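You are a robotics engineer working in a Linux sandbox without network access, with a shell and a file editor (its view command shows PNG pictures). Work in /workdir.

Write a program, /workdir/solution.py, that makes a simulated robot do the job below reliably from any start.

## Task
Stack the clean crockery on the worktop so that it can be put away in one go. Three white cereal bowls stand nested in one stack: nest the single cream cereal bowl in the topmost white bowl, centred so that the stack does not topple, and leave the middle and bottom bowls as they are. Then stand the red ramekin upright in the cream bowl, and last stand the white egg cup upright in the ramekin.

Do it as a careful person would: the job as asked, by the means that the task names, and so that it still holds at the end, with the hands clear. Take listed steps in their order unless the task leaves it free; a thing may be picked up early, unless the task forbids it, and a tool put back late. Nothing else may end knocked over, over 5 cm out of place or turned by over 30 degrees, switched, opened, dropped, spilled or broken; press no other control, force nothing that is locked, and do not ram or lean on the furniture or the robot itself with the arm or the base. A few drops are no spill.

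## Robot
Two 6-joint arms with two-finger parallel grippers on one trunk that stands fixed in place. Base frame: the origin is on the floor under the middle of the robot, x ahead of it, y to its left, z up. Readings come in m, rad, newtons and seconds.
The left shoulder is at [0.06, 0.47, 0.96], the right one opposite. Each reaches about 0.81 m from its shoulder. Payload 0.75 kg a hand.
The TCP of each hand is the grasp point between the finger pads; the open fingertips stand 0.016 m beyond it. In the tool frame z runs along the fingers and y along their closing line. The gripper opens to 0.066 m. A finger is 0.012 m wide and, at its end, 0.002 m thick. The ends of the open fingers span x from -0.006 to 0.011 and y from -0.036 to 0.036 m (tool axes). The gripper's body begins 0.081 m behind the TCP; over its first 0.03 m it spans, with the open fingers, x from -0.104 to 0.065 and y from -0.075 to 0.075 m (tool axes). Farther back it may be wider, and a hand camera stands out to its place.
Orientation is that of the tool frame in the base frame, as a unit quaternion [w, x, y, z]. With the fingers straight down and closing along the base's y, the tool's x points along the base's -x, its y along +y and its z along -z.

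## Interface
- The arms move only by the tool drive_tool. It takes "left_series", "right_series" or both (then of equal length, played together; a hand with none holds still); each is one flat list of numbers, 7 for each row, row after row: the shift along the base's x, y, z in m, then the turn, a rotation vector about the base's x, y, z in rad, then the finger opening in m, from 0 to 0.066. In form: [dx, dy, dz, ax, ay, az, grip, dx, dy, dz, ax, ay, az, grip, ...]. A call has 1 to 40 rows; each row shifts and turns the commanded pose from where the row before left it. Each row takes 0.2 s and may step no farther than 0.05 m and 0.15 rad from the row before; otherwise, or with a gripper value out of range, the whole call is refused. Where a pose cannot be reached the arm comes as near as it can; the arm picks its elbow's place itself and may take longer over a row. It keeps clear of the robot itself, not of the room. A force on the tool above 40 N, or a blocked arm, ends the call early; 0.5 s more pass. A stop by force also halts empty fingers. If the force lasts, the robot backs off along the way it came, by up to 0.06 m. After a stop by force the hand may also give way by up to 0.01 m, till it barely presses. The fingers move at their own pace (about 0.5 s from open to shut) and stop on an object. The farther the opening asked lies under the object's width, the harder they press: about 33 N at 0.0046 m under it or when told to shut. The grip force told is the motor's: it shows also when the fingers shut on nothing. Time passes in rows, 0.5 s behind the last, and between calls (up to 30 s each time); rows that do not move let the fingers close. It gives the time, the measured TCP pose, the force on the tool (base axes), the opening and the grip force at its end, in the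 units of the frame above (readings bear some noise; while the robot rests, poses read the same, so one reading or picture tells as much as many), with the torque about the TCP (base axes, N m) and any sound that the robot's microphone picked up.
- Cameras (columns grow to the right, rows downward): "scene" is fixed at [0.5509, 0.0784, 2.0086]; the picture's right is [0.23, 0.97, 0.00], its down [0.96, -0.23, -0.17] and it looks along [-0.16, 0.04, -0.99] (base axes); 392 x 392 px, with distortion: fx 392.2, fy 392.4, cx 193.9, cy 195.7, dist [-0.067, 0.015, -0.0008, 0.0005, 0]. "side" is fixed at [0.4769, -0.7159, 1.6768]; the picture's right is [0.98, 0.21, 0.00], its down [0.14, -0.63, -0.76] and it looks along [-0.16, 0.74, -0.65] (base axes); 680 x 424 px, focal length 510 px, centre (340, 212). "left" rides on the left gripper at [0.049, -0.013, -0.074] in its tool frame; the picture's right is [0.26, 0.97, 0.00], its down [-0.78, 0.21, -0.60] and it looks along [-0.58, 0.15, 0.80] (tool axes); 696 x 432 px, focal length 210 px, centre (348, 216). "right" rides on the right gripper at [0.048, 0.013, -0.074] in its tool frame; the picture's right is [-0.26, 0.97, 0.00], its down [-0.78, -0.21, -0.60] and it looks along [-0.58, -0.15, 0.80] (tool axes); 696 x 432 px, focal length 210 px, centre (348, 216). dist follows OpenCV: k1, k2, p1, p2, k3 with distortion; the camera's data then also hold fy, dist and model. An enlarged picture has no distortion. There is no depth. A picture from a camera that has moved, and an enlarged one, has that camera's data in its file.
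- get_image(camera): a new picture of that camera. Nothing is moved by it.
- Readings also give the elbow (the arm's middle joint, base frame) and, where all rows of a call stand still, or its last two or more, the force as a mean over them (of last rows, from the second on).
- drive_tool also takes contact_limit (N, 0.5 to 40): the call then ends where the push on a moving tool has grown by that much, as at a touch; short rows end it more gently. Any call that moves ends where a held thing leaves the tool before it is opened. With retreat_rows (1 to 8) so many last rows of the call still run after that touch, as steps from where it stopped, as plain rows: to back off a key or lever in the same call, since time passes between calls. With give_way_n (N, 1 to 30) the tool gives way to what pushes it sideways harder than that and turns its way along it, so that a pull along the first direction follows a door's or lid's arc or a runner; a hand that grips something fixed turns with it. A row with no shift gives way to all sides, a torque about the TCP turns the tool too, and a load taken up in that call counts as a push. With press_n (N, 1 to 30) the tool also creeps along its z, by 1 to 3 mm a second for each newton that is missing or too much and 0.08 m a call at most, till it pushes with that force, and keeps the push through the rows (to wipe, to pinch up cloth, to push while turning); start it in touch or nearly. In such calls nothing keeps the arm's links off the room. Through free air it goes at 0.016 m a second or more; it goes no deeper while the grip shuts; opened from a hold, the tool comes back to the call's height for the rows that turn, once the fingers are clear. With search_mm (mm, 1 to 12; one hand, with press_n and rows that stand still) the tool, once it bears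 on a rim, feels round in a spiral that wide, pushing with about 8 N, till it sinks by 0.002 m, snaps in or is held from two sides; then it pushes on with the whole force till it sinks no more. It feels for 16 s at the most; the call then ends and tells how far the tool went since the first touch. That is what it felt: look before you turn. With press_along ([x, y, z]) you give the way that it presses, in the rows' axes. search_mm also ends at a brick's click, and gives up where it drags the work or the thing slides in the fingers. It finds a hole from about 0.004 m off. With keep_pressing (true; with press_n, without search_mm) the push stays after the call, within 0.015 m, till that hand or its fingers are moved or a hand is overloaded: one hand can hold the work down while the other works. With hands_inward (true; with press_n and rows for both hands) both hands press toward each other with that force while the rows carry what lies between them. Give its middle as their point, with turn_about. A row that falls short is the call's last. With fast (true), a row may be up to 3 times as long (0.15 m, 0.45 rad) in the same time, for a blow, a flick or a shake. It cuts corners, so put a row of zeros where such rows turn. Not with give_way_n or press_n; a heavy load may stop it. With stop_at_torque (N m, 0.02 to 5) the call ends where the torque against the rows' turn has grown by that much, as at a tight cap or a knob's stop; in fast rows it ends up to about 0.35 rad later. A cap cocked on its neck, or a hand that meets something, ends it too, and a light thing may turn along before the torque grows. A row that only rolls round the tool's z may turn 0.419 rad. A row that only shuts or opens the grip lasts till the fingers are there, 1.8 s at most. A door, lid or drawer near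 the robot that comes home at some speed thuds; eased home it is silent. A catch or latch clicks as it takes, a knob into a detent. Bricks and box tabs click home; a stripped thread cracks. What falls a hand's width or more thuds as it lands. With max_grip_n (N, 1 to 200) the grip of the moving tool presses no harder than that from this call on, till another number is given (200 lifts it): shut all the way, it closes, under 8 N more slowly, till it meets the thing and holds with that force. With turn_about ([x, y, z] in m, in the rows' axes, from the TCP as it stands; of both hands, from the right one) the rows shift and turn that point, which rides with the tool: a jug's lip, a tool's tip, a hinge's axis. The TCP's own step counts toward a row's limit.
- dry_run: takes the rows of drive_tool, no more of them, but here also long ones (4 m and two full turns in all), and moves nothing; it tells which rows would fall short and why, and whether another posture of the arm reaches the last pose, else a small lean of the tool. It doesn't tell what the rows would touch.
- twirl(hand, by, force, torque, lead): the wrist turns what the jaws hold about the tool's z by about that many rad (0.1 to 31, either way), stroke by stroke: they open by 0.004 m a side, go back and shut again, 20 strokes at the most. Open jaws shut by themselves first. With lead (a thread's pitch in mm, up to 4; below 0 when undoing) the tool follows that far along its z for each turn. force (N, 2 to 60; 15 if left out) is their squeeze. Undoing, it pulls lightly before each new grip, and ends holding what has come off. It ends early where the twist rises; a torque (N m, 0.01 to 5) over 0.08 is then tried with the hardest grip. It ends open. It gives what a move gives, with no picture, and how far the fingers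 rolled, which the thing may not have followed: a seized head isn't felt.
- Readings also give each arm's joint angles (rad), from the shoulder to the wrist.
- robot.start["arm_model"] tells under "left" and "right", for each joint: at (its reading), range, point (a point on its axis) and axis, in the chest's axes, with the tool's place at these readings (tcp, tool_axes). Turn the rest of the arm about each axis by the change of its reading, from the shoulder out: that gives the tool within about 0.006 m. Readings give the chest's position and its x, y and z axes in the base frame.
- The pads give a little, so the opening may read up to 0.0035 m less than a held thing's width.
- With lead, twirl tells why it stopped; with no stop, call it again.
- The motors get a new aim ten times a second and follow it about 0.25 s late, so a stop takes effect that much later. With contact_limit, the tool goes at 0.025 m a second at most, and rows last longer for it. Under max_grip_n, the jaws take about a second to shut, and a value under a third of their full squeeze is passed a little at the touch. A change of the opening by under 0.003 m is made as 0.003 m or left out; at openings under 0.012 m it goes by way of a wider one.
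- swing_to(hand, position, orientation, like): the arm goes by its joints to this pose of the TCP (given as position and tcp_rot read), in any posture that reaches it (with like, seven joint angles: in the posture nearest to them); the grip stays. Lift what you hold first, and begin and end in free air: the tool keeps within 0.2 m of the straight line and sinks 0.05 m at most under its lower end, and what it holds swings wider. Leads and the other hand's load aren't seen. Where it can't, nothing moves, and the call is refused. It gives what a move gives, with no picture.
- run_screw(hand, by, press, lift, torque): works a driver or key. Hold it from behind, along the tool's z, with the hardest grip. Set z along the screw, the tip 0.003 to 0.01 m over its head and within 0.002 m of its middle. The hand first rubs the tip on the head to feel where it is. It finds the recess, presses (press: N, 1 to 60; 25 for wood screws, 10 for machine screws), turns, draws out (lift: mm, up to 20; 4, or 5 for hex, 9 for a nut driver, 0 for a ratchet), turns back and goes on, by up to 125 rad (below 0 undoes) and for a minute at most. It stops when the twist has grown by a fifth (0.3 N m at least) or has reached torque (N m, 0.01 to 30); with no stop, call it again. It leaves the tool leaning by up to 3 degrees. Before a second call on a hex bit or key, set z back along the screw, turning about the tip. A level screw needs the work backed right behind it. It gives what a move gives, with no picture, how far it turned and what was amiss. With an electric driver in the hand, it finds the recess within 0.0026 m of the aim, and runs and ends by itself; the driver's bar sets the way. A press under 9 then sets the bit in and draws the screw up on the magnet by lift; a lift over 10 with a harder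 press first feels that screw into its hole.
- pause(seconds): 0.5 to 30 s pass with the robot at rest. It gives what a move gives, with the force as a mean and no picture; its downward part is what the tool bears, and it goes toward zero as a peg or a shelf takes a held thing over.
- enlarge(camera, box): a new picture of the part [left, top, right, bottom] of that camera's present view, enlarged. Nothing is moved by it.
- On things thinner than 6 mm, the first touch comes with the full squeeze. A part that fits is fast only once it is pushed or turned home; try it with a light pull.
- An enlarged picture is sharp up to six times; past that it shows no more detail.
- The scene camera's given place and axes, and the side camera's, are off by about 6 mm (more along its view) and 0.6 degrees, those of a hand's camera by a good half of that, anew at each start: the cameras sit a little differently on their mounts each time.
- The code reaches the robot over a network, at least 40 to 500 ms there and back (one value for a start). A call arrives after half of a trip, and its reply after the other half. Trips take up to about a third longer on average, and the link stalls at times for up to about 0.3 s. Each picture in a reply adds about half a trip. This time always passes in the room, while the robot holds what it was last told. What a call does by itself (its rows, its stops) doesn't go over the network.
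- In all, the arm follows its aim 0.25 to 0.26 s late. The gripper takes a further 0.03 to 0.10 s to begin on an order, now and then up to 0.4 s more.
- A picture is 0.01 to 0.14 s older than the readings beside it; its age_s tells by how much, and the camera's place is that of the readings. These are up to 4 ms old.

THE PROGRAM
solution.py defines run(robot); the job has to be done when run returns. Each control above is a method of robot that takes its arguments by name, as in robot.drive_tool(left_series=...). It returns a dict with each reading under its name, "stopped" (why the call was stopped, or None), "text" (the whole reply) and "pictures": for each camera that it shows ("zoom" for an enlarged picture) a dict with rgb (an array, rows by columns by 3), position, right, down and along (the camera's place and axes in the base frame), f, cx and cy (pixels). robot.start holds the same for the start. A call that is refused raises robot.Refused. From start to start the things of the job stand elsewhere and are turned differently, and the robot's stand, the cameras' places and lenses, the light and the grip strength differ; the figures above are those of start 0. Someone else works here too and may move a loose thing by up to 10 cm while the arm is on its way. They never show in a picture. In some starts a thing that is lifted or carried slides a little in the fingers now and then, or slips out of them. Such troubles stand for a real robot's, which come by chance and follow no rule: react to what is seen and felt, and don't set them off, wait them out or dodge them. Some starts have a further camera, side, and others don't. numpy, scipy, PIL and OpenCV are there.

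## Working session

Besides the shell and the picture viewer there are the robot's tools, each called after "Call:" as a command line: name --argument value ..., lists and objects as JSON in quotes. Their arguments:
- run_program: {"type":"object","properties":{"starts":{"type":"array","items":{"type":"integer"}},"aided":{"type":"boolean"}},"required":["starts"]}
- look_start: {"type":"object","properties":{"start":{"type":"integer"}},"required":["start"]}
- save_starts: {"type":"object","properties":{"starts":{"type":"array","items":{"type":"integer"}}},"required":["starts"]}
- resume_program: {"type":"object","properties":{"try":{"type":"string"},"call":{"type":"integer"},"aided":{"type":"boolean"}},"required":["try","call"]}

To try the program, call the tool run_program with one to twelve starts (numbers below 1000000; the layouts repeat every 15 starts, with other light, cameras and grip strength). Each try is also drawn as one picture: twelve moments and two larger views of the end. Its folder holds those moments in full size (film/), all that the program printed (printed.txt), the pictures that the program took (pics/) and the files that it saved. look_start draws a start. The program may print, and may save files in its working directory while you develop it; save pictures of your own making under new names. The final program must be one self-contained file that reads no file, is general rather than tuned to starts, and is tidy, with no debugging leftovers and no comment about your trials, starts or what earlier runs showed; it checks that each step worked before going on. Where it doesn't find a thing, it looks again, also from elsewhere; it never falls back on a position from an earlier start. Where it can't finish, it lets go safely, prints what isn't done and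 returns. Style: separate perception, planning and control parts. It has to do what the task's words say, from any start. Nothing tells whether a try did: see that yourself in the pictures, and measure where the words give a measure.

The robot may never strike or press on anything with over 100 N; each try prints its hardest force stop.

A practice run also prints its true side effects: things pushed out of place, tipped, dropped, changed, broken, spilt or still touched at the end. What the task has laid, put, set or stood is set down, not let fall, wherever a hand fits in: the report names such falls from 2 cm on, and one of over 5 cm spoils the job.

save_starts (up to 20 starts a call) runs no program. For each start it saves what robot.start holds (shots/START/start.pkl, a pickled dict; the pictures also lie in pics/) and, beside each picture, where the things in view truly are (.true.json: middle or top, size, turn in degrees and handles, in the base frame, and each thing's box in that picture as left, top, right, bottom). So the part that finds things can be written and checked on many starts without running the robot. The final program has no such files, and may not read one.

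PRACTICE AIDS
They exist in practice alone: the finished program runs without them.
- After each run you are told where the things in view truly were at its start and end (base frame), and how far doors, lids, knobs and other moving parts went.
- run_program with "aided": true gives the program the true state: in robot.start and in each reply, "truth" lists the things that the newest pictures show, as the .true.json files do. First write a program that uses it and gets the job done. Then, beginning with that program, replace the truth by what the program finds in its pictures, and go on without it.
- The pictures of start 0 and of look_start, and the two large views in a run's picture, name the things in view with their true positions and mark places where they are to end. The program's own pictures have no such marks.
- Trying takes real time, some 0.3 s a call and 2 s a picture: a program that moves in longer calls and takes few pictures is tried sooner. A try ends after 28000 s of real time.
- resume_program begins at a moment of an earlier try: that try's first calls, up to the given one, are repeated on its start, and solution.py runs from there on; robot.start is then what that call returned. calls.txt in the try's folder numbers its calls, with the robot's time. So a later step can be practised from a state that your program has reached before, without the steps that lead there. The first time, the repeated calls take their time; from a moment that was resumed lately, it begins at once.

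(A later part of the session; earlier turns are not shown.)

```bash
cd /workdir; cat src/d_survey.py
```

```text
# ---------------------------------------------------------------- perception: finding things

WORK_AREA = ((0.22, 0.82), (-0.66, 0.54))
LEAST_SUPPORT = {STACK: 0.5, BOWL: 0.65, RAMEKIN: 0.5, EGG_CUP: 0.8}
LYING = 86.5


def lying_stances(name, tilt, step):
    """The poses of a thing that rests on the worktop at a tilt, every so many degrees round the base's z axis."""
    shape, R = SHAPES[name], spins(1, np.radians(tilt))
    foot = np.array([-shape.height / 2, 0, WORKTOP - (shape.skin(0.004) @ R[2]).min()])
    return [Pose(yaw @ foot, yaw @ R) for yaw in spins(2, np.radians(np.arange(0, 360, step)))]


def stances_of(name, toppled):
    """The poses in which a thing may rest on the worktop. The ramekin may also balance on the edge of its foot."""
    tilts = {RAMEKIN: (LYING, 70), EGG_CUP: (LYING,)}.get(name, ()) if toppled else ()
    return [Pose(WORKTOP * UP)] + [stance for tilt in tilts for stance in lying_stances(name, tilt, 15)]


def likely_poses(view, name, stances, area, count):
    """The poses within an area in which a thing's outline best meets a picture's edges."""
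    shape, tile, step = SHAPES[name], 0.12, 0.004
    side = np.arange(-tile / 2, tile / 2, step)
    shifts = np.stack(np.meshgrid(side, side, [0.0]), -1).reshape(-1, 3)
    poses, scores = [], []
    for x, y, stance in itertools.product(*(np.arange(low + tile / 2, high, tile) for low, high in area), stances):
        pose = stance.shifted([x, y, 0])
        local = view.pose.inverse() @ pose
        shown = shifts[view.shows(view.pixels(local.p + shifts @ view.pose.R + shape.height * local.axis))]
        if local.p[2] < 0.08 or not len(shown):
            continue
        outline = outline_of(name, view.pose, {name: pose}, shape.radius / 5)
        outline = outline.where(outline.kinds != ANY_CONTRAST)
        blur = np.clip(np.round(1.6 * step * view.f[0] / local.p[2]) / 2, 1.0, 4.0)
        match = shift_scores(view, local.outward(outline.points), outline.normals @ local.R.T, outline.kinds,
                             shown @ view.pose.R, blur)
        for k in distinct_best(match, shown, shape.radius, 4):
            poses.append(pose.shifted(shown[k]))
            scores.append(match[k])
    return [poses[k] for k in distinct_best(np.array(scores), np.array([pose.p for pose in poses]), shape.radius, count)]


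def colours_on(view, pose, radius, height):
    pixels = view.project(pose.outward(circle(radius, height, 48)))
    return view.sample(pixels[view.shows(pixels)][:, None])[:, 0] if view.shows(pixels).any() else np.zeros((1, 3))


def inside_colour(view, name, pose):
    shape = SHAPES[name]
    return np.median(colours_on(view, pose, 0.75 * shape.radius, shape.height), axis=0)


def warmth(colour):
    return (colour[..., 0] - colour[..., 2]) / (colour[..., 0] + colour[..., 2] + 10)


def redness(colour):
    return (colour[..., 0] - colour[..., 1]) / (colour[..., 0] + 10)


def surroundings(view, name, pose):
    """The colours just outside a thing's silhouette."""
    outline = outline_of(name, view.pose, {name: pose}, SHAPES[name].radius / 5)
    hull = cv2.convexHull(view.project(pose.outward(outline.points)).astype(np.float32))[:, 0]
    margin = 0.014 * view.f[0] / np.linalg.norm(pose.p - view.pose.p)
    pixels = hull + margin * unit(hull - hull.mean(0))
    return view.sample(pixels[:, None])[:, 0]


def fit_resting(view, name, pose, others):
    """Fits a thing that rests on a level surface to a picture. Gives its pose and support."""
    doubts = {CAMERA: doubt(1e-4, 0.01), name: np.r_[0.01, 0.01, 0.002, np.radians([0.2, 0.2, 10])]}
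    fitter = Fitter(view, {CAMERA: view.pose, **others, name: pose}, doubts, {CAMERA: view.pose})
    scale = view.f[0] / np.linalg.norm(pose.p - view.pose.p) / 350
    fit = fitter.fit(fitter.beliefs, [name], np.maximum(np.array([3.0, 2.0, 1.0]) * scale, 2))
    place, yaw = fit.poses[name].p, turn_vector(fit.poses[name].R @ pose.R.T)[2]
    return Pose(np.r_[place[:2], pose.p[2]], spins(2, yaw) @ pose.R), fit.support[name]


def looks_like(view, name, pose):
    """Whether the colours at a fitted place suit the thing: white or cream against the neutral worktop, or a red wall."""
    inside, around = inside_colour(view, name, pose), np.median(surroundings(view, name, pose), axis=0)
    if name == RAMEKIN:
        wall = np.concatenate([colours_on(view, pose, SHAPES[name].radius - 0.001, z) for z in (0.043, 0.03, 0.015)])
        return np.percentile(redness(wall), 95) > redness(around if pose.tilt > TOPPLED else inside) + 0.1
    if name == EGG_CUP:
        return -0.16 < warmth(inside) - warmth(around) < 0.08 and warmth(around) < 0.24
    return inside.mean() > 1.2 * around.mean()


def room_between(name, places, things):
    """How far a thing would be from the nearest of the others, seen from above, at each of these places."""
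    gaps = [np.linalg.norm((places - pose.p)[..., :2], axis=-1) - SHAPES[n].radius for n, pose in things.items()]
    return np.min(gaps, axis=0, initial=1.0) - SHAPES[name].radius


def stands_clear(view, name, pose, known):
    """Whether a thing in this pose would be neither within the known things nor mostly hidden by them."""
    alone, among = (len(outline_of(name, view.pose, {**others, name: pose}, 0.005).points) for others in ({}, known))
    return room_between(name, pose.p, known) > -0.015 and among > 0.6 * alone


def sightings(view, name, stances, known, area=WORK_AREA):
    """The poses, away from the known things, in which a picture shows something like this thing; the best first."""
    poses = likely_poses(view, name, stances, area, 10 if name == EGG_CUP else 4)
    fits = [fit_resting(view, name, pose, known) for pose in poses if stands_clear(view, name, pose, known)]
    return [pose for pose, support in sorted(fits, key=lambda fit: -fit[1])
            if support > LEAST_SUPPORT[name] and stands_clear(view, name, pose, known) and looks_like(view, name, pose)]


def find_things(view, names, known, toppled, credible):
    """Finds the named things on the worktop, in poses for which credible(name, pose) holds.
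    The white bowls and the cream one are told apart by comparing their colours."""
    found = {}
    for name in sorted(names, key=ORDER.index):
        options = [pose for pose in sightings(view, name, stances_of(name, toppled), {**known, **found}) if credible(name, pose)]
        if name == STACK:
            options = sorted(options[:2], key=lambda pose: warmth(inside_colour(view, name, pose)))
        if options:
            found[name] = options[0]
    if STACK in names:
        warmths = [warmth(inside_colour(view, name, found[name])) for name in (STACK, BOWL) if name in found]
        if len(warmths) < 2 or warmths[1] < warmths[0] + 0.04:
            found = {name: pose for name, pose in found.items() if name not in (STACK, BOWL)}
    return found


def free_spots(view, name, things, area):
    """Places within an area where one of the things could be stood: clear of the others, and bare worktop in the picture.
    Those that both arms reach best come first."""
    radius, others = SHAPES[name].radius, {n: pose for n, pose in things.items() if n != name}
    bare = np.median(np.concatenate([surroundings(view, n, pose) for n, pose in things.items()]), axis=0)
    disc = np.concatenate([circle(r, 0.0, 36) for r in np.linspace(0.01, max(radius, 0.045), 5)])

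    def is_bare(place):
        points = place + disc
        colours = view.sample(view.project(points)[:, None])[:, 0]
        odd = (np.abs(np.log((colours + 10) / (bare + 10))).max(1) > 0.45) | (np.abs(warmth(colours) - warmth(bare)) > 0.12)
        return np.mean(odd & (room_between(name, points, things) + radius > 0.025)) < 0.03

    ranges = [np.arange(low + 0.015, high, 0.015) for low, high in area]
    places = np.reshape(list(itertools.product(*ranges, [WORKTOP])), (-1, 3))
    places = np.reshape([place for place in places[room_between(name, places, others) > 0.025] if is_bare(place)], (-1, 3))
    merits = np.minimum(room_between(name, places, others), 0.06) - 2 * np.hypot(places[:, 0], np.abs(places[:, 1]) + 0.47)
    return [Pose(places[k]) for k in distinct_best(merits, places, 0.05, 12)]


# ---------------------------------------------------------------- perception: what is known

SEAT_HEIGHT = {STACK: 3 * NEST_PITCH, BOWL: 0.0155, RAMEKIN: 0.008}
LEEWAY = {BOWL: (0.006, 0.006, np.radians(5)), RAMEKIN: (0.012, 0.007, np.radians(7)), EGG_CUP: (0.017, 0.008, np.radians(10))}
LOOSE, FIRM = 4, 1


class World:
    """The poses of the crockery, as the fixed cameras place it, and which of it stands in the pile."""

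    def __init__(self):
        self.things, self.pile, self.spots = {}, [STACK], []
        self.places_seen, self.refuted, self.forgotten = [], [], {}

    @property
    def area(self):
        """The ranges of x and y within which things have stood: there the worktop is known to be."""
        return np.array([np.min(self.places_seen, axis=0), np.max(self.places_seen, axis=0)]).T

    def others(self, name):
        return {n: pose for n, pose in self.things.items() if n != name}

    def seat(self):
        """Where the foot of the next thing is to stand."""
        top = self.pile[-1]
        return Pose(self.things[top].outward(SEAT_HEIGHT[top] * UP))

    def is_on_pile(self, name):
        offset = self.things[name].p - self.seat().p
        return np.linalg.norm(offset[:2]) < 0.06 and offset[2] > -0.01

    def is_seated(self, name):
        aside, above, tilt = LEEWAY[name]
        offset = self.things[name].p - self.seat().p
        return np.linalg.norm(offset[:2]) < aside and abs(offset[2]) < above and self.things[name].tilt < tilt

    def spot_under(self, name, pose):
        """The spot on the worktop under a thing, in a list that is empty if the thing can't be stood there."""
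        place = np.r_[pose.p[:2], WORKTOP]
        known = np.allclose(np.clip(place[:2], *self.area.T), place[:2], atol=0.02)
        return [Pose(place)] if known and room_between(name, place, self.others(name)) > 0.004 else []

    def forget(self, name):
        if name in self.things:
            self.forgotten[name] = self.things.pop(name)

    def last_pose(self, name):
        return self.things.get(name) or self.forgotten.get(name)

    def is_credible(self, name, pose):
        """Whether a far sighting is to be believed: not a long way from the thing's last place, nor where a close look has failed."""
        last = self.last_pose(name) or pose
        return (np.linalg.norm((pose.p - last.p)[:2]) < 0.25
                and not any(n == name and np.linalg.norm(pose.p - place) < 0.02 for n, place in self.refuted))

    def survey(self, view, names, close=False):
        """Looks for these things on the worktop. Returns those that it doesn't find.
        A close view also shows toppled things, and is believed where a far one has misled."""
        known = {name: pose for name, pose in self.things.items() if name not in names}
        found = find_things(view, names, known, close, lambda name, pose: close or self.is_credible(name, pose))
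        self.things.update(found)
        self.places_seen += [pose.p[:2] for pose in found.values()]
        return [name for name in names if name not in found]

    def track_pile(self, view):
        """Follows the pile, by its topmost bowl, if it is no longer where it was."""
        name = self.pile[:2][-1]
        was = self.things[name].p
        if fit_resting(view, name, self.things[name], self.others(name))[1] > 0.55:
            return
        loose = {n: pose for n, pose in self.things.items() if n not in self.pile}
        places = sightings(view, name, [Pose(was * UP)], loose, was[:2, None] + [-0.12, 0.12])
        if places and min(np.linalg.norm(pose.p - was) for pose in places) > 0.03:
            self.things.update({n: self.things[n].shifted(places[0].p - was) for n in self.pile})

    def fitter(self, arm, view, doubts, pivots=None):
        beliefs = {CAMERA: arm.pose @ arm.mount, **self.things}
        if arm.held:
            beliefs[arm.held] = arm.pose @ arm.grip
        doubts = {CAMERA: doubt(0.0003, 0.1), **{name: doubt(0.0003, 0.2) for name in self.things}, **doubts}
        return Fitter(view, beliefs, doubts, {CAMERA: Pose(arm.pose.p), **(pivots or {})}, arm.held)

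    def locate(self, arm, view, names, span):
        """Corrects the hand's pose by things in its picture, which may lie up to span from where they are expected."""
        fitter = self.fitter(arm, view, {CAMERA: np.maximum(arm.doubt(), doubt(span / 3, 0, 0))})
        fit = fitter.fit(fitter.beliefs, names, (8, 6, 4, 3))
        for name in names:
            if fit.quality < 0.75:
                fit = max(fit, fitter.fit(fitter.search(name, CAMERA, span).poses, names, (4, 3)), key=lambda f: f.quality)
        if fit.quality < 0.55:
            return False
        arm.correct(fit.poses[CAMERA] @ arm.mount.inverse())
        return True

    def measure(self, arm, view, name, span):
        """Measures the pose of one thing in the pile, by a hand whose own pose is known. It may lie up to span off.
        The flutes of an empty ramekin pass for a good part of an egg cup, so that has to match closely."""
        fitter = self.fitter(arm, view, {name: doubt(span / 4, 300 * span)})
        fit = fitter.fit(fitter.beliefs, [name], (8, 6, 4, 3))
        if fit.quality < 0.7:
            fit = max(fit, fitter.search(name, name, span), key=lambda f: f.quality)
        if fit.quality < 0.45 or (name == EGG_CUP and fit.support[name] < 0.75):
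            return False
        self.things[name] = fit.poses[name]
        return True

    def measure_grip(self, arm, view, play):
        """Measures how the held thing sits. It may slide along the fingers and swing between them; else it has little play."""
        name, closing, way = arm.held, arm.pose.R[:, 1], arm.pose.R @ arm.way_out
        pinch = {name: Pose(arm.pose.outward(FINGER_TIP), np.column_stack([np.cross(closing, way), closing, way]))}

        def fitter(slide, droop, swing):
            across = slide if name == EGG_CUP else 0.0
            doubts = np.r_[across + play * 0.0004, play * 0.0004, slide, np.radians([droop, swing, play * 0.4])]
            return self.fitter(arm, view, {name: doubts}, pinch)

        close = fitter(0.0015, play * 1.0, 2.0)
        fit = close.fit(close.beliefs, [name], (3 + 2 * play, 6, 4, 3))
        if fit.quality < 0.76:
            wide = fitter(0.01, 8.0, 15.0).search_grip()
            fit = wide if wide.quality > max(fit.quality + 0.08, 0.55) else fit
        if fit.quality < 0.45:
            return False
        self.things[name] = fit.poses[name]
        arm.grip = arm.pose.inverse() @ fit.poses[name]
        return True
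```

```bash
cd /workdir; cat src/e_plan.py
```

```text
# ---------------------------------------------------------------- planning

NEAR, HOVER = 0.04, 0.085
YAWS = spins(2, np.radians(np.arange(0, 360, 10)))
LIFTS = np.array([0.0, 0.004, 0.008])
RELAY_COST = 1.5
RETRY_COST = 1.0
SKIP = 0.08
CLEAR_SIGHT = 0.2
FLATTEST = np.radians(58)
SLANTS = np.radians([0, 20, -20, 40, -40])


@dataclass(frozen=True)
class Grasp:
    """The tool's pose in a thing's frame, and the way by which the fingers come and go."""
    tool: Pose
    way: np.ndarray
    opening: float
    release: float
    droop: np.ndarray
    cost: float

    def turned(self, R):
        return replace(self, tool=Pose(np.zeros(3), R) @ self.tool, way=R @ self.way, droop=R @ self.droop)

    def at(self, thing, distance=0.0):
        """The tool's pose on a thing, drawn back by a distance: first along the way, then upward."""
        along = min(distance, NEAR)
        return (thing @ self.tool.shifted(along * self.way)).shifted((distance - along) * UP)

    def loaded(self, tool):
        """A pose of the tool in the thing's frame, as it will be once the thing hangs in the fingers."""
        return nudged(tool, np.r_[0, 0, 0, -self.droop], tool.outward(FINGER_TIP))


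def tool_at(tip, closing, pointing):
    R = np.column_stack([np.cross(closing, pointing), closing, pointing])
    return Pose(tip - R @ FINGER_TIP, R)


def rim_grasps(shape, depths, droop):
    """Pinches of the wall, with the fingers skewed along it as far as its curve leaves them room.
    depths gives a cost for each depth: deep ones hold best."""
    top = np.argmax(shape.line[:, 1])

    def mid_wall(height):
        faces = (shape.line[:top], shape.line[:top:-1])
        return np.array([np.mean([np.interp(height, f[:, 1], f[:, 0]) for f in faces]), 0, height])

    along = np.array([0.0, 1.0, 0.0])
    for depth, sign, skew in itertools.product(depths, (1, -1), np.radians(np.arange(-50, 51, 10))):
        tip = mid_wall(shape.height - depth)
        way = unit(mid_wall(shape.height - 0.004) - tip)
        tool = tool_at(tip + 0.3 * depth * np.tan(skew) * along, sign * np.cross(along, way),
                       np.sin(skew) * along - np.cos(skew) * way)
        rooms = {opening: shape.distance(tool.outward(hand_skin(opening))).min() for opening in (0.034, 0.018)}
        cost = 3 * skew ** 2 + depths[depth] + 300 * max(0.012 - rooms[0.034], 0)
        for opening, extra in ((0.034, 0), (0.018, 2)):
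            if rooms[opening] > 0.004:
                yield Grasp(tool, way, opening, 0.014, -droop * along, cost + extra)


def cup_grasps(shape, depth):
    """Grasps across the cup, with the fingers leaning by various angles. The flattest are for a cup that lies."""
    for lean in np.radians(np.arange(-90, 91, 5)):
        pointing = np.array([np.sin(lean), 0, -np.cos(lean)])
        tip = np.array([0.006 * np.sin(lean), 0, shape.height - depth * max(0.4 + 0.6 * np.cos(lean), 0.74)])
        way = UP if abs(lean) < FLATTEST else -pointing
        yield Grasp(tool_at(tip, np.array([0.0, 1.0, 0.0]), pointing), way, OPEN, 0.064, np.zeros(3), 1.2 * lean ** 2)


def wheel_grasps(shape, depth):
    """Grasps of a thing that lies on its side, between its foot and its rim."""
    for closing in (UP, -UP):
        pointing = np.array([-1.0, 0.0, 0.0])
        tool = tool_at(np.array([shape.radius - depth, 0, shape.height / 2]), closing, pointing)
        yield Grasp(tool, -pointing, OPEN, 0.064, np.zeros(3), 1.0)


GRASPS = {
    BOWL: [*rim_grasps(SHAPES[BOWL], {0.021: 0.0, 0.018: 0.8, 0.015: 4.0}, np.radians(4.5))],
    RAMEKIN: [*rim_grasps(SHAPES[RAMEKIN], {0.026: 0.0, 0.022: 0.7, 0.018: 1.8, 0.015: 4.0}, np.radians(-2)),
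              *wheel_grasps(SHAPES[RAMEKIN], 0.026)],
    EGG_CUP: [*cup_grasps(SHAPES[EGG_CUP], 0.022)],
}


def grip_depth(name, tool):
    """How far below a thing's rim the fingertips are, for a pose of the tool in its frame."""
    return SHAPES[name].height - tool.outward(FINGER_TIP)[2]


def clearance(points, things):
    """Distance of each point from the worktop and the things."""
    room = points[..., 2] - WORKTOP
    for name, pose in things.items():
        room = np.minimum(room, SHAPES[name].distance(pose.inward(points)))
    return room


def crowding(room, least, ample):
    """0 with ample room, rising to 4 with the least that will do, infinite below that."""
    share = np.min((room - least) / (ample - least), axis=-1)
    return np.where(share >= 0, 4 * np.maximum(1 - share, 0) ** 2, np.inf)


@functools.cache
def sight_costs(arm, name):
    """For each grasp, how poorly the hand's camera sees the held thing, and the pile under it."""
    shape, view, under = SHAPES[name], arm.field_of_view, ORDER[:ORDER.index(name)][::-1][:2]
    depths = 0.05 + np.cumsum([SEAT_HEIGHT[n] for n in under])
    poses = {name: Pose(np.zeros(3)), **{n: Pose(-depth * UP) for n, depth in zip(under, depths)}}
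    costs = []
    for grasp in GRASPS[name]:
        camera = grasp.loaded(grasp.tool) @ arm.mount
        edges = np.concatenate([poses[n].outward(outline_of(n, camera, poses, 0.008).points) for n in under])
        rim, pile = (view.shows(view.pixels(camera.inward(points))) for points in (circle(shape.radius, shape.height, 72), edges))
        steepness = np.arcsin(unit(camera.p - shape.height * UP)[2]) / np.radians(35)
        flat, partial, hidden = np.maximum(1 - np.array([steepness, rim.mean() / 0.5, pile.sum() / 28]), 0)
        costs.append((1350 * shape.radius ** 2 * (flat ** 2 + 1.5 * partial), 12 * hidden ** 2))
    return np.array(costs)


def round_about(thing, tool):
    """Positions and orientations of the tool at each yaw about a thing's axis."""
    return thing.outward(YAWS @ tool.p), thing.R @ YAWS @ tool.R


def reach_costs(arm, p, R, lifts):
    """The strain of tool poses and of these lifts from them, with the lean that each needs against the lean allowed."""
    flatness = np.arccos(np.clip(-R[:, 2, 2], -1, 1)) / FLATTEST
    cost = np.where(flatness < 1, 4 * flatness ** 10, np.inf)
    p, R = arm.as_read_many(p, R)
    for weight, lift, allowed in [(1.0, 0.0, 0.025)] + [(0.3, *entry) for entry in lifts]:
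        lean = arm.kinematics.lean_needed(p + lift, R)
        excess = np.linalg.norm(lean, axis=1) / allowed
        cost += weight * arm.kinematics.strain(p + lift, turn(lean) @ R) + np.where(excess < 2.5, excess ** 2, np.inf)
    return cost


def roll_at(arm, p, R):
    return arm.kinematics.angles(p, R)[..., 5]


def pick_costs(arm, name, grasp, things):
    """The cost of taking a thing by a grasp at each yaw. What lies behind the things is not known to be clear,
    and a pose that has been tried on the thing before has evidently failed."""
    thing, others = things[name], {n: pose for n, pose in things.items() if n != name}
    p, R = round_about(thing, grasp.tool)
    back = NEAR * (YAWS @ grasp.way) @ thing.R.T
    cost = reach_costs(arm, p, R, [(back, 0.1), (back + (HOVER - NEAR) * UP, 0.4)])
    cost += 0.05 * np.abs(roll_at(arm, p, R) - roll_at(arm, arm.read.p, arm.read.R))
    for pose in arm.tried[name]:
        cost += RETRY_COST * ((np.linalg.norm(p - pose.p, axis=1) < 0.025) & (np.sum(R * pose.R, axis=(1, 2)) > 2.85))
    able = np.isfinite(cost)
    if able.any():
        skin = hand_skin(grasp.opening)[::2]
        points = p[able, None] + skin @ np.swapaxes(R[able], 1, 2)
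        behind = np.maximum(thing.p[0] + SHAPES[name].radius + 0.03 - points[..., 0], points[..., 2] - WORKTOP - 0.1)
        room = np.minimum(clearance(points, others), np.maximum(behind, 0.012))
        rear = np.minimum(FINGER_TIP[2] - skin[:, 2], 0.1)
        cost[able] += crowding(room, 0.002 + 0.08 * rear, 0.015 + 0.2 * rear)
    return cost


def place_costs(arm, tool, release, seat, others):
    """The cost of letting a thing go over a seat at each lift and yaw, with the tool at that pose in the thing's frame."""
    p, R = round_about(seat, tool)
    cost = np.add.outer(350 * LIFTS, reach_costs(arm, p, R, [(NEAR * UP, 0.15), (HOVER * UP, 0.3)]))
    able = np.isfinite(cost[0])
    if able.any():
        skin = hand_skin(release)
        rear = FINGER_TIP[2] - skin[:, 2]
        points = p[able, None] + skin @ np.swapaxes(R[able], 1, 2) + LIFTS[:, None, None, None] * UP
        cost[:, able] += crowding(clearance(points, others), 0.04 * rear, 0.005 + 0.1 * rear)
    return cost


@dataclass(frozen=True)
class Plan:
    cost: float
    arm: object = None
    grasp: Grasp = None
    seat: Pose = None


def on_worktop(seat):
    return seat.p[2] < WORKTOP + 0.06


def plan_transfer(arms, name, things, seat):
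    """The cheapest arm and grasp to take a thing from where it is and set it on a seat."""
    others = {n: pose for n, pose in things.items() if n != name}
    weights = [0.5, 0.0] if on_worktop(seat) else [1.0, 1.0]
    options = [(grasp.cost + sight @ weights, arm, grasp) for arm in arms for grasp, sight in zip(GRASPS[name], sight_costs(arm, name))]
    best = Plan(np.inf)
    for cost, arm, grasp in sorted(options, key=lambda option: option[0]):
        if cost >= best.cost:
            break
        picking = pick_costs(arm, name, grasp, things)
        if cost + picking.min() >= best.cost:
            continue
        placing = place_costs(arm, grasp.loaded(grasp.tool), grasp.release, seat, others).min(0)
        first, last = (roll_at(arm, *round_about(pose, grasp.tool)) for pose in (things[name], seat))
        total = cost + picking + np.min(placing + 0.1 * np.abs(first[:, None] - last), axis=1)
        if total.min() < best.cost:
            best = Plan(total.min(), arm, grasp.turned(YAWS[np.argmin(total)]), seat)
    return best


def plan_step(arms, name, things, seat, spots):
    """The transfer of a thing to its seat, or first to a spot on the worktop from which that is much easier."""
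    best = plan_transfer(arms, name, things, seat)
    least = best.cost - RELAY_COST
    for spot in spots if least > 2 else []:
        onward = plan_transfer(arms, name, {**things, name: spot}, seat)
        first = plan_transfer(arms, name, things, spot) if onward.cost < least else Plan(np.inf)
        if first.cost + onward.cost < least:
            best, least = first, first.cost + onward.cost
    return best


def plan_righting(arms, name, things, spots):
    """The transfer that stands a toppled thing up on the worktop, or first lays it down facing a better way."""
    if not spots:
        return Plan(np.inf)
    seat = min(spots[:4], key=lambda spot: plan_transfer(arms, name, things, spot).cost)
    laid = [stance.shifted(spot.p * [1, 1, 0]) for spot in spots[:2] for stance in lying_stances(name, LYING, 45)]
    return plan_step(arms, name, things, seat, laid)


def plan_placing(arm, seats, others):
    """The pose in which a held thing is best let go: over one of the seats, and as low as the fingers fit."""
    tool, best, least = arm.grip.inverse(), None, np.inf
    for seat in seats:
        costs = (place_costs(arm, tool, arm.grasp.release, seat, others) + 5 * np.linalg.norm(seat.p - arm.pose.p)
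                 + 0.5 * np.abs(roll_at(arm, *round_about(seat, tool)) - roll_at(arm, arm.read.p, arm.read.R)))
        if costs.min() < least:
            lift, yaw = np.unravel_index(np.argmin(costs), costs.shape)
            best, least = Pose(seat.p + LIFTS[lift] * UP, seat.R @ YAWS[yaw]), costs.min()
    return best


def plan_rise(arm, place, others, area):
    """The pose to which a held thing is carried low before it is raised to its place. If it slipped there, it would stay
    on the worktop, though one that is held by its rim swings and skips toward that side."""
    name, tool, start = arm.held, arm.grip.inverse(), (arm.pose @ arm.grip).p
    skips = SKIP * (YAWS @ tool.outward(FINGER_TIP))[:, :2] / SHAPES[name].radius
    rolls = [roll_at(arm, pose.p, pose.R) for pose in (arm.pose, place @ tool)]
    low, high = area[:, 0] + [0.07, 0.04], area[:, 1]
    best, least = Pose(start), np.inf
    for x, y in sorted(itertools.product(np.arange(-6, 7) * 0.03, repeat=2), key=np.linalg.norm):
        spot = Pose(np.array([start[0] + x, start[1] + y, WORKTOP + NEAR]))
        room = room_between(name, np.linspace(start, spot.p, 8), others)
        if room.min() < min(0.025, room[0] - 0.002) or spot.p[0] > max(start[0], high[0] - SHAPES[name].radius):
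            continue
        falls = spot.p[:2] + np.multiply.outer([0, 1], skips)
        costs = (60 * np.linalg.norm(falls - np.clip(falls, low, high), axis=-1).max(0)
                 + 4 * (np.hypot(x, y) + np.linalg.norm(place.p - spot.p))
                 + 0.3 * np.abs(np.subtract.outer(rolls, roll_at(arm, *round_about(spot, tool)))).T @ [1.0, 1.5])
        if costs.min() < least:
            costs += place_costs(arm, tool, arm.gap, spot, others)[0]
        if costs.min() < least:
            best, least = Pose(spot.p, YAWS[np.argmin(costs)]), costs.min()
    return best if least < np.inf else None


def plan_look(arms, point, distance, slants):
    """An arm and a pose in which its camera sees a point from that far, clear of the fingers, at one of those slants."""
    options = []
    for arm, slant in itertools.product(arms, slants):
        sight = arm.mount.p + distance * spins(1, -CLEAR_SIGHT) @ UP
        R = spins(1, np.pi + CLEAR_SIGHT + slant)
        p, R = round_about(Pose(point), Pose(-R @ sight, R))
        costs = reach_costs(arm, p, R, []) + abs(slant) + 0.5 * np.abs(roll_at(arm, p, R))
        options.append((costs.min(), arm, Pose(p[np.argmin(costs)], R[np.argmin(costs)])))
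    cost, arm, pose = min(options, key=lambda option: option[0])
    return (arm, pose) if cost < np.inf else None


def straight_path(start, goal):
    return [start.towards(goal, share) for share in np.linspace(0, 1, 5)]


def plan_route(arm, goal, skin, things, level):
    """A way of the tool to a goal (as the arm reads it) on which these points of the tool's frame stay clear.
    It crosses at the level or above; without a level it stays as low as it can. The wrist turns evenly on it."""
    start, kinematics = arm.read, arm.kinematics
    first, last = kinematics.angles_at(start), kinematics.angles_at(goal)
    top = max(start.p[2], goal.p[2], level or 0)
    courses = [[(0.0, height), (1.0, height)] for height in top + np.array([0, 0.025, 0.05, 0.09, 0.14])]
    if level is None:
        courses = [[]] + [[(share if goal.p[2] > start.p[2] else 1 - share, top)] for share in (0.8, 0.6, 0.4, 0.2)] + courses
    best, least = None, np.inf
    for course in courses:
        corners, path = [(0.0, start.p[2])] + course + [(1.0, goal.p[2])], [start]
        for a, b in zip(corners, corners[1:]):
            for share, height in np.linspace(a, b, 2 + int(30 * (b[0] - a[0]) + 100 * abs(b[1] - a[1])))[1:]:
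                place = np.r_[(start.p + share * (goal.p - start.p))[:2], height]
                path.append(kinematics.within_reach(Pose(place, kinematics.pose(first + share * (last - first)).R)))
        room = clearance(np.array([arm.as_true(pose).outward(skin) for pose in path]), things).min(1)
        gone = np.r_[0, np.cumsum([np.linalg.norm(b.p - a.p) for a, b in zip(path, path[1:])])]
        need = np.minimum(0.035, np.minimum(room[0] + 0.2 * gone, room[-1] + 0.2 * (gone[-1] - gone)))
        lack = np.max(need - room)
        if lack < least - 0.002:
            best, least = path, lack
        if lack < 0.006:
            break
    return best


def paced(path, step, swing):
    """The poses of a path row by row, easing in and out, with at most that step (m) and swing (rad) a row."""
    spans = [max(np.linalg.norm(b.p - a.p) / step, np.linalg.norm(turn_vector(b.R @ a.R.T)) / swing, 1e-6)
             for a, b in zip(path, path[1:])]
    gone = np.r_[0, np.cumsum(spans)]
    count = int(np.ceil(gone[-1])) + (2 if gone[-1] > 1.5 else 0)
    speeds = np.minimum(np.minimum(np.arange(1, count + 1), np.arange(count, 0, -1)), 2.5)
    while gone[-1] * speeds.max() / speeds.sum() > 1.05:
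        speeds = np.insert(speeds, len(speeds) // 2, 2.5)
    places = np.interp(np.cumsum(speeds) / speeds.sum() * gone[-1], gone, np.arange(len(path)))
    index = np.minimum(places.astype(int), len(path) - 2)
    return [path[0]] + [path[i].towards(path[i + 1], place - i) for i, place in zip(index, places)]
```

```bash
cd /workdir; cat src/f_arm.py src/g_job.py
```

```text
# ---------------------------------------------------------------- control: one arm

class Setback(Exception):
    """A step did not work out."""
    weight = 1


class Blocked(Setback):
    """The hand is held up."""


class Overload(Setback):
    """The robot has stopped a move because of its force."""
    weight = 3


class Arm:
    """An arm: its readings, what its camera has shown of their error, what it holds, and its moves."""
    BRISK, CAREFUL, SLOW = (0.04, 0.13), (0.022, 0.09), (0.007, 0.04)
    SLACK = np.radians([0.08, 0.8, 0.3, 0.05, 0.12, 0.03])
    NEGLIGIBLE = np.radians([0.05, 0.12, 0.2, 0.3, 0.3, 0.4])
    SAG = 0.07
    STUCK = 0.016

    def __init__(self, robot, side):
        self.robot, self.side, self.kinematics = robot, side, Kinematics(side)
        self.note(robot.start)
        self.opening, self.command, self.last_sense, self.undone = OPEN, self.read, np.zeros(6), np.zeros(3)
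        self.field_of_view = View(robot.start["pictures"][side])
        self.given_mount = self.mount = self.read.inverse() @ self.field_of_view.pose
        self.field_of_view.hide_fingers(self.mount, 0.004)
        self.offset, self.twist, self.checked_at = np.zeros(3), np.eye(3), None
        self.held, self.grip, self.grasp, self.way_out = None, None, None, None
        self.tried = {name: [] for name in ORDER}

    def note(self, reply):
        w, x, y, z = reply[self.side + "_tcp_rot"]
        self.read = Pose(np.array(reply[self.side + "_position"], float), Rotation.from_quat([x, y, z, w]).as_matrix())
        self.gap = reply[self.side + "_finger_gap"]

    def heading(self, p):
        ray = p - self.kinematics.shoulder
        return spins(2, np.arctan2(ray[..., 1], ray[..., 0]))

    def error_turn(self, p):
        """The hand's turn against its reading. It swings round the shoulder with the arm."""
        return self.heading(p) @ self.twist @ np.swapaxes(self.heading(p), -1, -2)

    def as_true(self, read):
        return Pose(read.p + self.offset, self.error_turn(read.p) @ read.R)

    def as_read_many(self, p, R):
        return p - self.offset, np.swapaxes(self.error_turn(p), -1, -2) @ R

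    def as_read(self, pose):
        return self.kinematics.within_reach(Pose(*self.as_read_many(pose.p, pose.R)))

    @property
    def pose(self):
        return self.as_true(self.read)

    def correct(self, tool):
        """Takes over the pose of the tool as a picture showed it."""
        self.offset = tool.p - self.read.p
        self.twist = self.heading(self.read.p).T @ tool.R @ self.read.R.T @ self.heading(self.read.p)
        self.checked_at = self.read

    def doubt(self):
        """How far the tool may have strayed from its corrected reading since the last picture."""
        if self.checked_at is None:
            return doubt(0.015, 4.0, 0.005)
        gone = np.linalg.norm(self.read.p - self.checked_at.p)
        turned = np.linalg.norm(turn_vector(self.read.R @ self.checked_at.R.T))
        return doubt(0.0015 + 0.06 * gone + 0.003 * turned, min(0.7 + 8 * gone + 1.5 * turned, 3.0),
                     min(0.001 + 0.015 * gone + 0.002 * turned, 0.005))

    def picture(self):
        view = View(self.robot.get_image(camera=self.side)["pictures"][self.side])
        self.read = view.pose @ self.given_mount.inverse()
        return view

    def look(self):
        view = self.picture()
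        view.hide_fingers(self.mount, self.gap)
        return view

    def calibrate(self):
        """Finds where the camera sits on the hand, from the fingers in its picture; if need be at other gaps too."""
        shots = [(View(self.robot.start["pictures"][self.side]), self.gap)]
        self.mount, match = calibrate_mount(shots, self.given_mount)
        for opening in (0.04, 0.02):
            if match < 0.8:
                self.set_fingers(opening)
                shots.append((self.picture(), self.gap))
                self.mount, match = calibrate_mount(shots, self.given_mount)

    def drive(self, commands):
        """Leads the commanded pose through these poses."""
        rows = []
        for command in commands:
            change = change_between(command, self.command, np.zeros(3))
            parts = int(max(np.linalg.norm(change[:3]) / 0.049, np.linalg.norm(change[3:]) / 0.148)) + 1
            rows += [[*change / parts, self.opening]] * parts
            self.command = command
        for first in range(0, len(rows), 40):
            reply = self.robot.drive_tool(**{self.side + "_series": np.ravel(rows[first:first + 40]).tolist()})
            self.note(reply)
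            trouble = reply["stopped"] or next((key for key in reply if "out of reach" in key), None)
            if trouble:
                self.command, self.last_sense, self.undone = self.read, np.zeros(6), np.zeros(3)
            if reply["stopped"] or (trouble and first + 40 < len(rows)):
                raise (Overload if "force" in trouble else Setback)(f"{self.side} arm: {trouble}")

    def sag(self, angles):
        """How far the joints yield to the arm's weight."""
        upper, fore = self.kinematics.UPPER_ARM * np.sin(angles[1]), self.kinematics.FOREARM * np.sin(angles[1] + angles[2])
        return self.SAG * np.array([0, upper + fore, fore, 0, 0, 0])

    def follow(self, path, pace):
        """Follows a path from the present reading. The command allows for the sag, and for the slack of a joint that reverses."""
        angles = [self.kinematics.angles_at(pose) for pose in paced(path, *pace)]
        lead = self.kinematics.angles_at(self.command) - angles[0] + self.sag(angles[0])
        reached, commands = angles[0], []
        for present, coming in zip(angles, angles[1:] + angles[-1:]):
            turning = np.abs(coming - reached) > self.NEGLIGIBLE
            sense = np.where(turning, np.sign(coming - reached), self.last_sense)
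            lead, self.last_sense = lead + (sense - self.last_sense) * self.SLACK, sense
            commands.append(self.kinematics.pose(present + lead - self.sag(present)))
            reached = np.where(turning, coming, reached)
        self.drive(commands + commands[-1:])
        stayed = np.linalg.norm(self.read.p - path[0].p) < 0.005
        self.undone = self.undone + path[-1].p - self.read.p if stayed else np.zeros(3)
        if np.linalg.norm(self.undone) > self.STUCK:
            self.ease_off()
            raise Blocked(f"the {self.side} hand is held up")

    def ease_off(self):
        """Takes back what has been commanded since the hand last moved, so that it presses on nothing."""
        undone, self.undone = self.undone, np.zeros(3)
        if np.linalg.norm(undone) > 0.005:
            self.drive([self.command.shifted(-undone)])

    def settle(self, target, tolerance):
        """Makes up for what the soft joints leave undone of a move."""
        for _ in range(4):
            error = change_between(target, self.read, np.zeros(3))
            if np.linalg.norm(error[:3]) < tolerance and np.linalg.norm(error[3:]) < 0.012 + 6 * tolerance:
                break
            self.follow(straight_path(self.read, target), self.SLOW)

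    def move(self, goal, pace, tolerance):
        target = self.as_read(goal)
        self.follow(straight_path(self.read, target), pace)
        self.settle(target, tolerance)

    def travel(self, goal, things, level=None):
        """Goes to a pose by a way clear of the things."""
        skin = hand_skin(max(self.gap, self.opening))[::3]
        if self.held:
            skin = np.r_[skin, self.grip.outward(SHAPES[self.held].skin(0.02))]
        target = self.as_read(goal)
        path = plan_route(self, target, skin, {n: pose for n, pose in things.items() if n != self.held}, level)
        self.follow(path, self.CAREFUL if self.held else self.BRISK)
        self.settle(target, 0.008)

    def set_fingers(self, opening):
        self.opening = opening
        self.drive([self.command] * 3)

    def has_hold(self):
        return self.held is not None and self.gap > 0.001

    def let_go(self):
        """Opens the fingers a little, and draws them back by the way they came."""
        self.ease_off()
        if self.opening < self.grasp.release:
            self.set_fingers(np.clip(self.gap + 0.009, self.grasp.release, OPEN))
        way, self.held, self.way_out = self.way_out, None, None
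        self.move(self.pose.shifted(NEAR * self.pose.R @ way), self.SLOW, 0.01)


# ---------------------------------------------------------------- control: the job

class Lost(Setback):
    """A thing can't be found."""
    weight = 4


class Job:
    PATIENCE = 16
    CROSSING_LEVEL = 1.13
    LOOKOUTS = [(0.55, -0.3), (0.55, 0.0), (0.55, 0.25), (0.35, 0.2), (0.35, -0.1), (0.35, -0.4), (0.68, -0.35), (0.68, -0.1)]

    def __init__(self, robot):
        self.robot, self.world = robot, World()
        self.regrasped, self.brought = [], set()
        self.arms = [Arm(robot, side) for side in ("left", "right")]

    def do(self):
        """Adds one thing after another to the pile. After a setback it clears the hands and looks afresh."""
        spent = sum(self.attempt(arm.calibrate) for arm in self.arms)
        while self.world.pile != ORDER and spent < self.PATIENCE:
            spent += self.attempt(self.advance) or 1
        clear = any(self.attempt(self.clear_hands) == 0 for _ in range(3))
        undone = [f"the {name} is not on the pile" for name in ORDER[len(self.world.pile):]]
        undone += [] if clear else ["the hands are not clear"]
        print("Not done: " + "; ".join(undone) + "." if undone else "Done: all is stacked.")

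    def attempt(self, step):
        """Runs a step. Returns the weight of its setback, or 0."""
        try:
            step()
        except (Setback, self.robot.Refused) as setback:
            print("Setback:", setback)
            return getattr(setback, "weight", 1)
        return 0

    def advance(self):
        world, name = self.world, ORDER[len(self.world.pile)]
        self.clear_hands()
        self.take_stock(name)
        if not world.is_seated(name):
            if world.things[name].tilt > TOPPLED:
                plan = plan_righting(self.arms, name, world.things, world.spots)
            else:
                plan = plan_step(self.arms, name, world.things, world.seat(), world.spots)
            if plan.arm is None:
                raise Lost(f"no hand can take the {name} where it is")
            arm = plan.arm
            self.rest([other for other in self.arms if other is not arm])
            self.pick(self.approach(plan, name), name)
            if on_worktop(plan.seat):
                return self.set_aside(arm, [plan.seat])
            self.carry_low(arm)
            self.set_on_pile(arm)
            self.check_placing(arm, name)
        world.pile.append(name)

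    def rest(self, arms, bearing=0.3):
        for arm in arms:
            goal = arm.as_true(arm.kinematics.rest_pose(bearing))
            if np.linalg.norm(goal.p - arm.pose.p) > 0.02:
                arm.travel(goal, self.world.things, self.CROSSING_LEVEL)

    def clear_hands(self):
        """Stands what a hand still holds on the worktop, and takes both arms out of the way."""
        for arm in self.arms:
            if arm.has_hold():
                self.world.measure_grip(arm, arm.look(), LOOSE)
                self.set_aside(arm, self.world.spots + self.world.spot_under(arm.held, arm.pose @ arm.grip))
            elif arm.way_out is not None:
                arm.let_go()
        self.rest(self.arms)

    # ------------------------------------------------------------ looking

    def fixed_view(self, camera):
        return View(self.robot.get_image(camera=camera)["pictures"][camera])

    def hand_view(self, arm, pose):
        """A picture from a hand brought to a pose, with the camera's place corrected by the pile if that shows."""
        self.rest([other for other in self.arms if other is not arm])
        arm.opening = OPEN
        arm.travel(pose, self.world.things, self.CROSSING_LEVEL)
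        view = arm.look()
        located = STACK in self.world.things and self.world.locate(arm, view, self.world.pile[-2:], 0.04)
        view.pose = arm.pose @ arm.mount
        return view, located

    def take_stock(self, name):
        """Looks where the loose things and the pile are."""
        world, overview = self.world, self.fixed_view("scene")
        world.forget(name)
        missing = world.survey(overview, [n for n in ORDER if n not in world.pile or n not in world.things])
        if STACK not in missing:
            world.track_pile(overview)
        if name in missing:
            self.search(name, missing)
        world.spots = free_spots(overview, name, world.things, world.area) + world.spot_under(name, world.things[name])

    def search(self, name, missing):
        """Looks again for a thing: with the arms farther out of the way, in the pile, and with the hands' cameras,
        first where it was last."""
        world, last = self.world, self.world.last_pose(name)
        self.rest(self.arms, 0.9)
        for camera in sorted({"scene", "side"} & set(self.robot.start["pictures"])):
            missing = world.survey(self.fixed_view(camera), missing)
            if name not in missing:
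                return
        if name in self.brought and self.look_into_pile(name):
            return
        places = ([last.p[:2]] if last else []) + self.LOOKOUTS
        for look in filter(None, (plan_look(self.arms, np.r_[place, WORKTOP], 0.38, SLANTS) for place in places)):
            missing = world.survey(self.hand_view(*look)[0], missing, close=True)
            if name not in missing:
                return
        raise Lost(f"the {name} can't be found")

    def look_into_pile(self, name):
        world = self.world
        for look in filter(None, (plan_look(self.arms, world.seat().p, 0.26, [slant]) for slant in (0.55, -0.55))):
            world.things[name] = world.seat()
            view, located = self.hand_view(*look)
            if located and world.measure(look[0], view, name, 0.02) and world.is_on_pile(name):
                return True
            del world.things[name]
        return False

    # ------------------------------------------------------------ taking

    def approach(self, plan, name):
        """Brings the hand over a thing, and settles on the grasp once the hand's camera has seen it."""
        arm, things = plan.arm, self.world.things
        for _ in range(3):
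            arm.opening = plan.grasp.opening
            arm.travel(plan.grasp.at(things[name], HOVER), things, self.CROSSING_LEVEL)
            if not self.world.locate(arm, arm.look(), [name], 0.045):
                self.world.refuted.append((name, things[name].p))
                raise Setback(f"the {name} is not where it was")
            opening, plan = plan.grasp.opening, plan_transfer([arm], name, things, plan.seat)
            if plan.arm is None:
                raise Setback(f"the {arm.side} hand can't take the {name}")
            error = change_between(plan.grasp.at(things[name], HOVER), arm.pose, np.zeros(3))
            if np.linalg.norm(error[:3]) < 0.03 and np.linalg.norm(error[3:]) < 0.4 and plan.grasp.opening == opening:
                break
        return plan

    def pick(self, plan, name):
        arm, grasp, thing = plan.arm, plan.grasp, self.world.things[name]
        arm.grasp, arm.way_out, arm.opening = grasp, grasp.tool.R.T @ grasp.way, grasp.opening
        arm.tried[name].append(grasp.at(thing))
        for distance, pace, tolerance in ((NEAR, arm.CAREFUL, 0.003), (0.0, arm.SLOW, 0.0025)):
            for _ in range(4):
                arm.move(grasp.at(thing, distance), pace, 0.7 * tolerance)
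                if not self.world.locate(arm, arm.look(), [name], 0.015):
                    raise Setback(f"the {name} is no longer before the fingers")
                miss = np.linalg.norm(grasp.at(thing, distance).p - arm.pose.p)
                if miss < tolerance:
                    break
            if miss > 2.5 * tolerance:
                raise Setback(f"the fingers don't get to the {name}")
        arm.held, arm.grip = name, arm.pose.inverse() @ thing
        arm.set_fingers(0.0)
        self.check_hold(arm, LOOSE)
        arm.move(arm.pose.shifted(NEAR * UP), arm.SLOW, 0.01)
        arm.grip = grasp.loaded(arm.grip.inverse()).inverse()
        self.check_hold(arm, LOOSE)

    def check_hold(self, arm, play=FIRM):
        """Measures how the held thing sits. Returns the picture."""
        if not arm.has_hold():
            raise Setback(f"the {arm.held} is not in the hand")
        view = arm.look()
        if not self.world.measure_grip(arm, view, play):
            raise Setback(f"the {arm.held} doesn't sit in the hand as it should")
        return view

    # ------------------------------------------------------------ carrying and setting down

    def placing(self, arm, seats):
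        place = plan_placing(arm, seats, self.world.others(arm.held))
        if place is None:
            raise Setback(f"the {arm.held} can't be set down as it is held")
        return place

    def carry_low(self, arm):
        """Takes the held thing away from the worktop's edges. If it has slid far down the fingers, it is to be taken anew."""
        world, name = self.world, arm.held
        if world.is_on_pile(name):
            return
        spot = plan_rise(arm, self.placing(arm, [world.seat()]), world.others(name), world.area)
        if spot is not None:
            arm.travel(spot @ arm.grip.inverse(), world.things)
            self.check_hold(arm)
        safe_depth = min(0.016, grip_depth(name, arm.grasp.tool) - 0.005)
        if grip_depth(name, arm.grip.inverse()) < safe_depth and self.regrasped.count(name) < 2:
            self.regrasped.append(name)
            raise Setback(f"the {name} has slid down the fingers")

    def set_on_pile(self, arm):
        """Carries the held thing over the pile and sets it in."""
        world = self.world
        self.brought.add(arm.held)
        arm.travel(self.placing(arm, [world.seat()]).shifted(HOVER * UP) @ arm.grip.inverse(), world.things)
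        if not world.locate(arm, self.check_hold(arm), world.pile[-2:], 0.04):
            raise Setback("the pile is not where it was")
        self.lower(arm, self.placing(arm, [world.seat()]))
        world.things[arm.held] = arm.pose @ arm.grip
        arm.let_go()

    def lower(self, arm, place):
        """Lowers the held thing to its place in ever smaller steps, with a look at it and the pile after each.
        It goes on down only as far as it is centred, and ends there or where the pile bears it."""
        world, blocks = self.world, 0
        for _ in range(14):
            offset = (arm.pose @ arm.grip).p - place.p
            height, centred = offset[2], np.linalg.norm(offset[:2]) < 0.0025 + 0.12 * max(offset[2], 0)
            if (centred and height < 0.003) or blocks > (0 if height < 0.01 else 1):
                break
            lower = max(0.5 * height - 0.002 if centred else 0.85 * height, 0)
            try:
                arm.move(place.shifted(lower * UP) @ arm.grip.inverse(), arm.SLOW, np.inf)
            except Blocked:
                blocks += 1
            if not world.locate(arm, self.check_hold(arm), world.pile[-2:], 0.012) and lower > 0.03:
                raise Setback("the pile is not where it was")
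        if np.linalg.norm((arm.pose @ arm.grip).p - place.p) > 0.012:
            raise Setback(f"the {arm.held} doesn't go down into the pile")

    def set_aside(self, arm, spots):
        """Stands the held thing on the worktop."""
        name, place = arm.held, self.placing(arm, spots)
        arm.travel(place.shifted(0.03 * UP) @ arm.grip.inverse(), self.world.things)
        for height, tolerance in ((0.012, 0.003), (-0.004, np.inf)):
            self.world.measure_grip(arm, arm.look(), FIRM)
            with contextlib.suppress(Blocked):
                arm.move(place.shifted(height * UP) @ arm.grip.inverse(), arm.SLOW, tolerance)
        self.world.things[name] = place
        arm.let_go()
        if not self.world.locate(arm, arm.look(), [name], 0.02):
            arm.set_fingers(OPEN)
            raise Setback(f"the {name} doesn't stand where it was put")

    def check_placing(self, arm, name):
        """Looks, from two heights, whether the thing stands in the pile as it should."""
        world = self.world
        for lift in (0.0, HOVER - NEAR):
            if lift:
                arm.move(arm.pose.shifted(lift * UP), arm.CAREFUL, 0.01)
            view = arm.look()
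            seen = world.locate(arm, view, world.pile[-2:], 0.012) and world.measure(arm, view, name, 0.012)
        if not (seen and world.is_seated(name)):
            raise Setback(f"the {name} doesn't stand in the pile as it should")


def run(robot):
    Job(robot).do()
```

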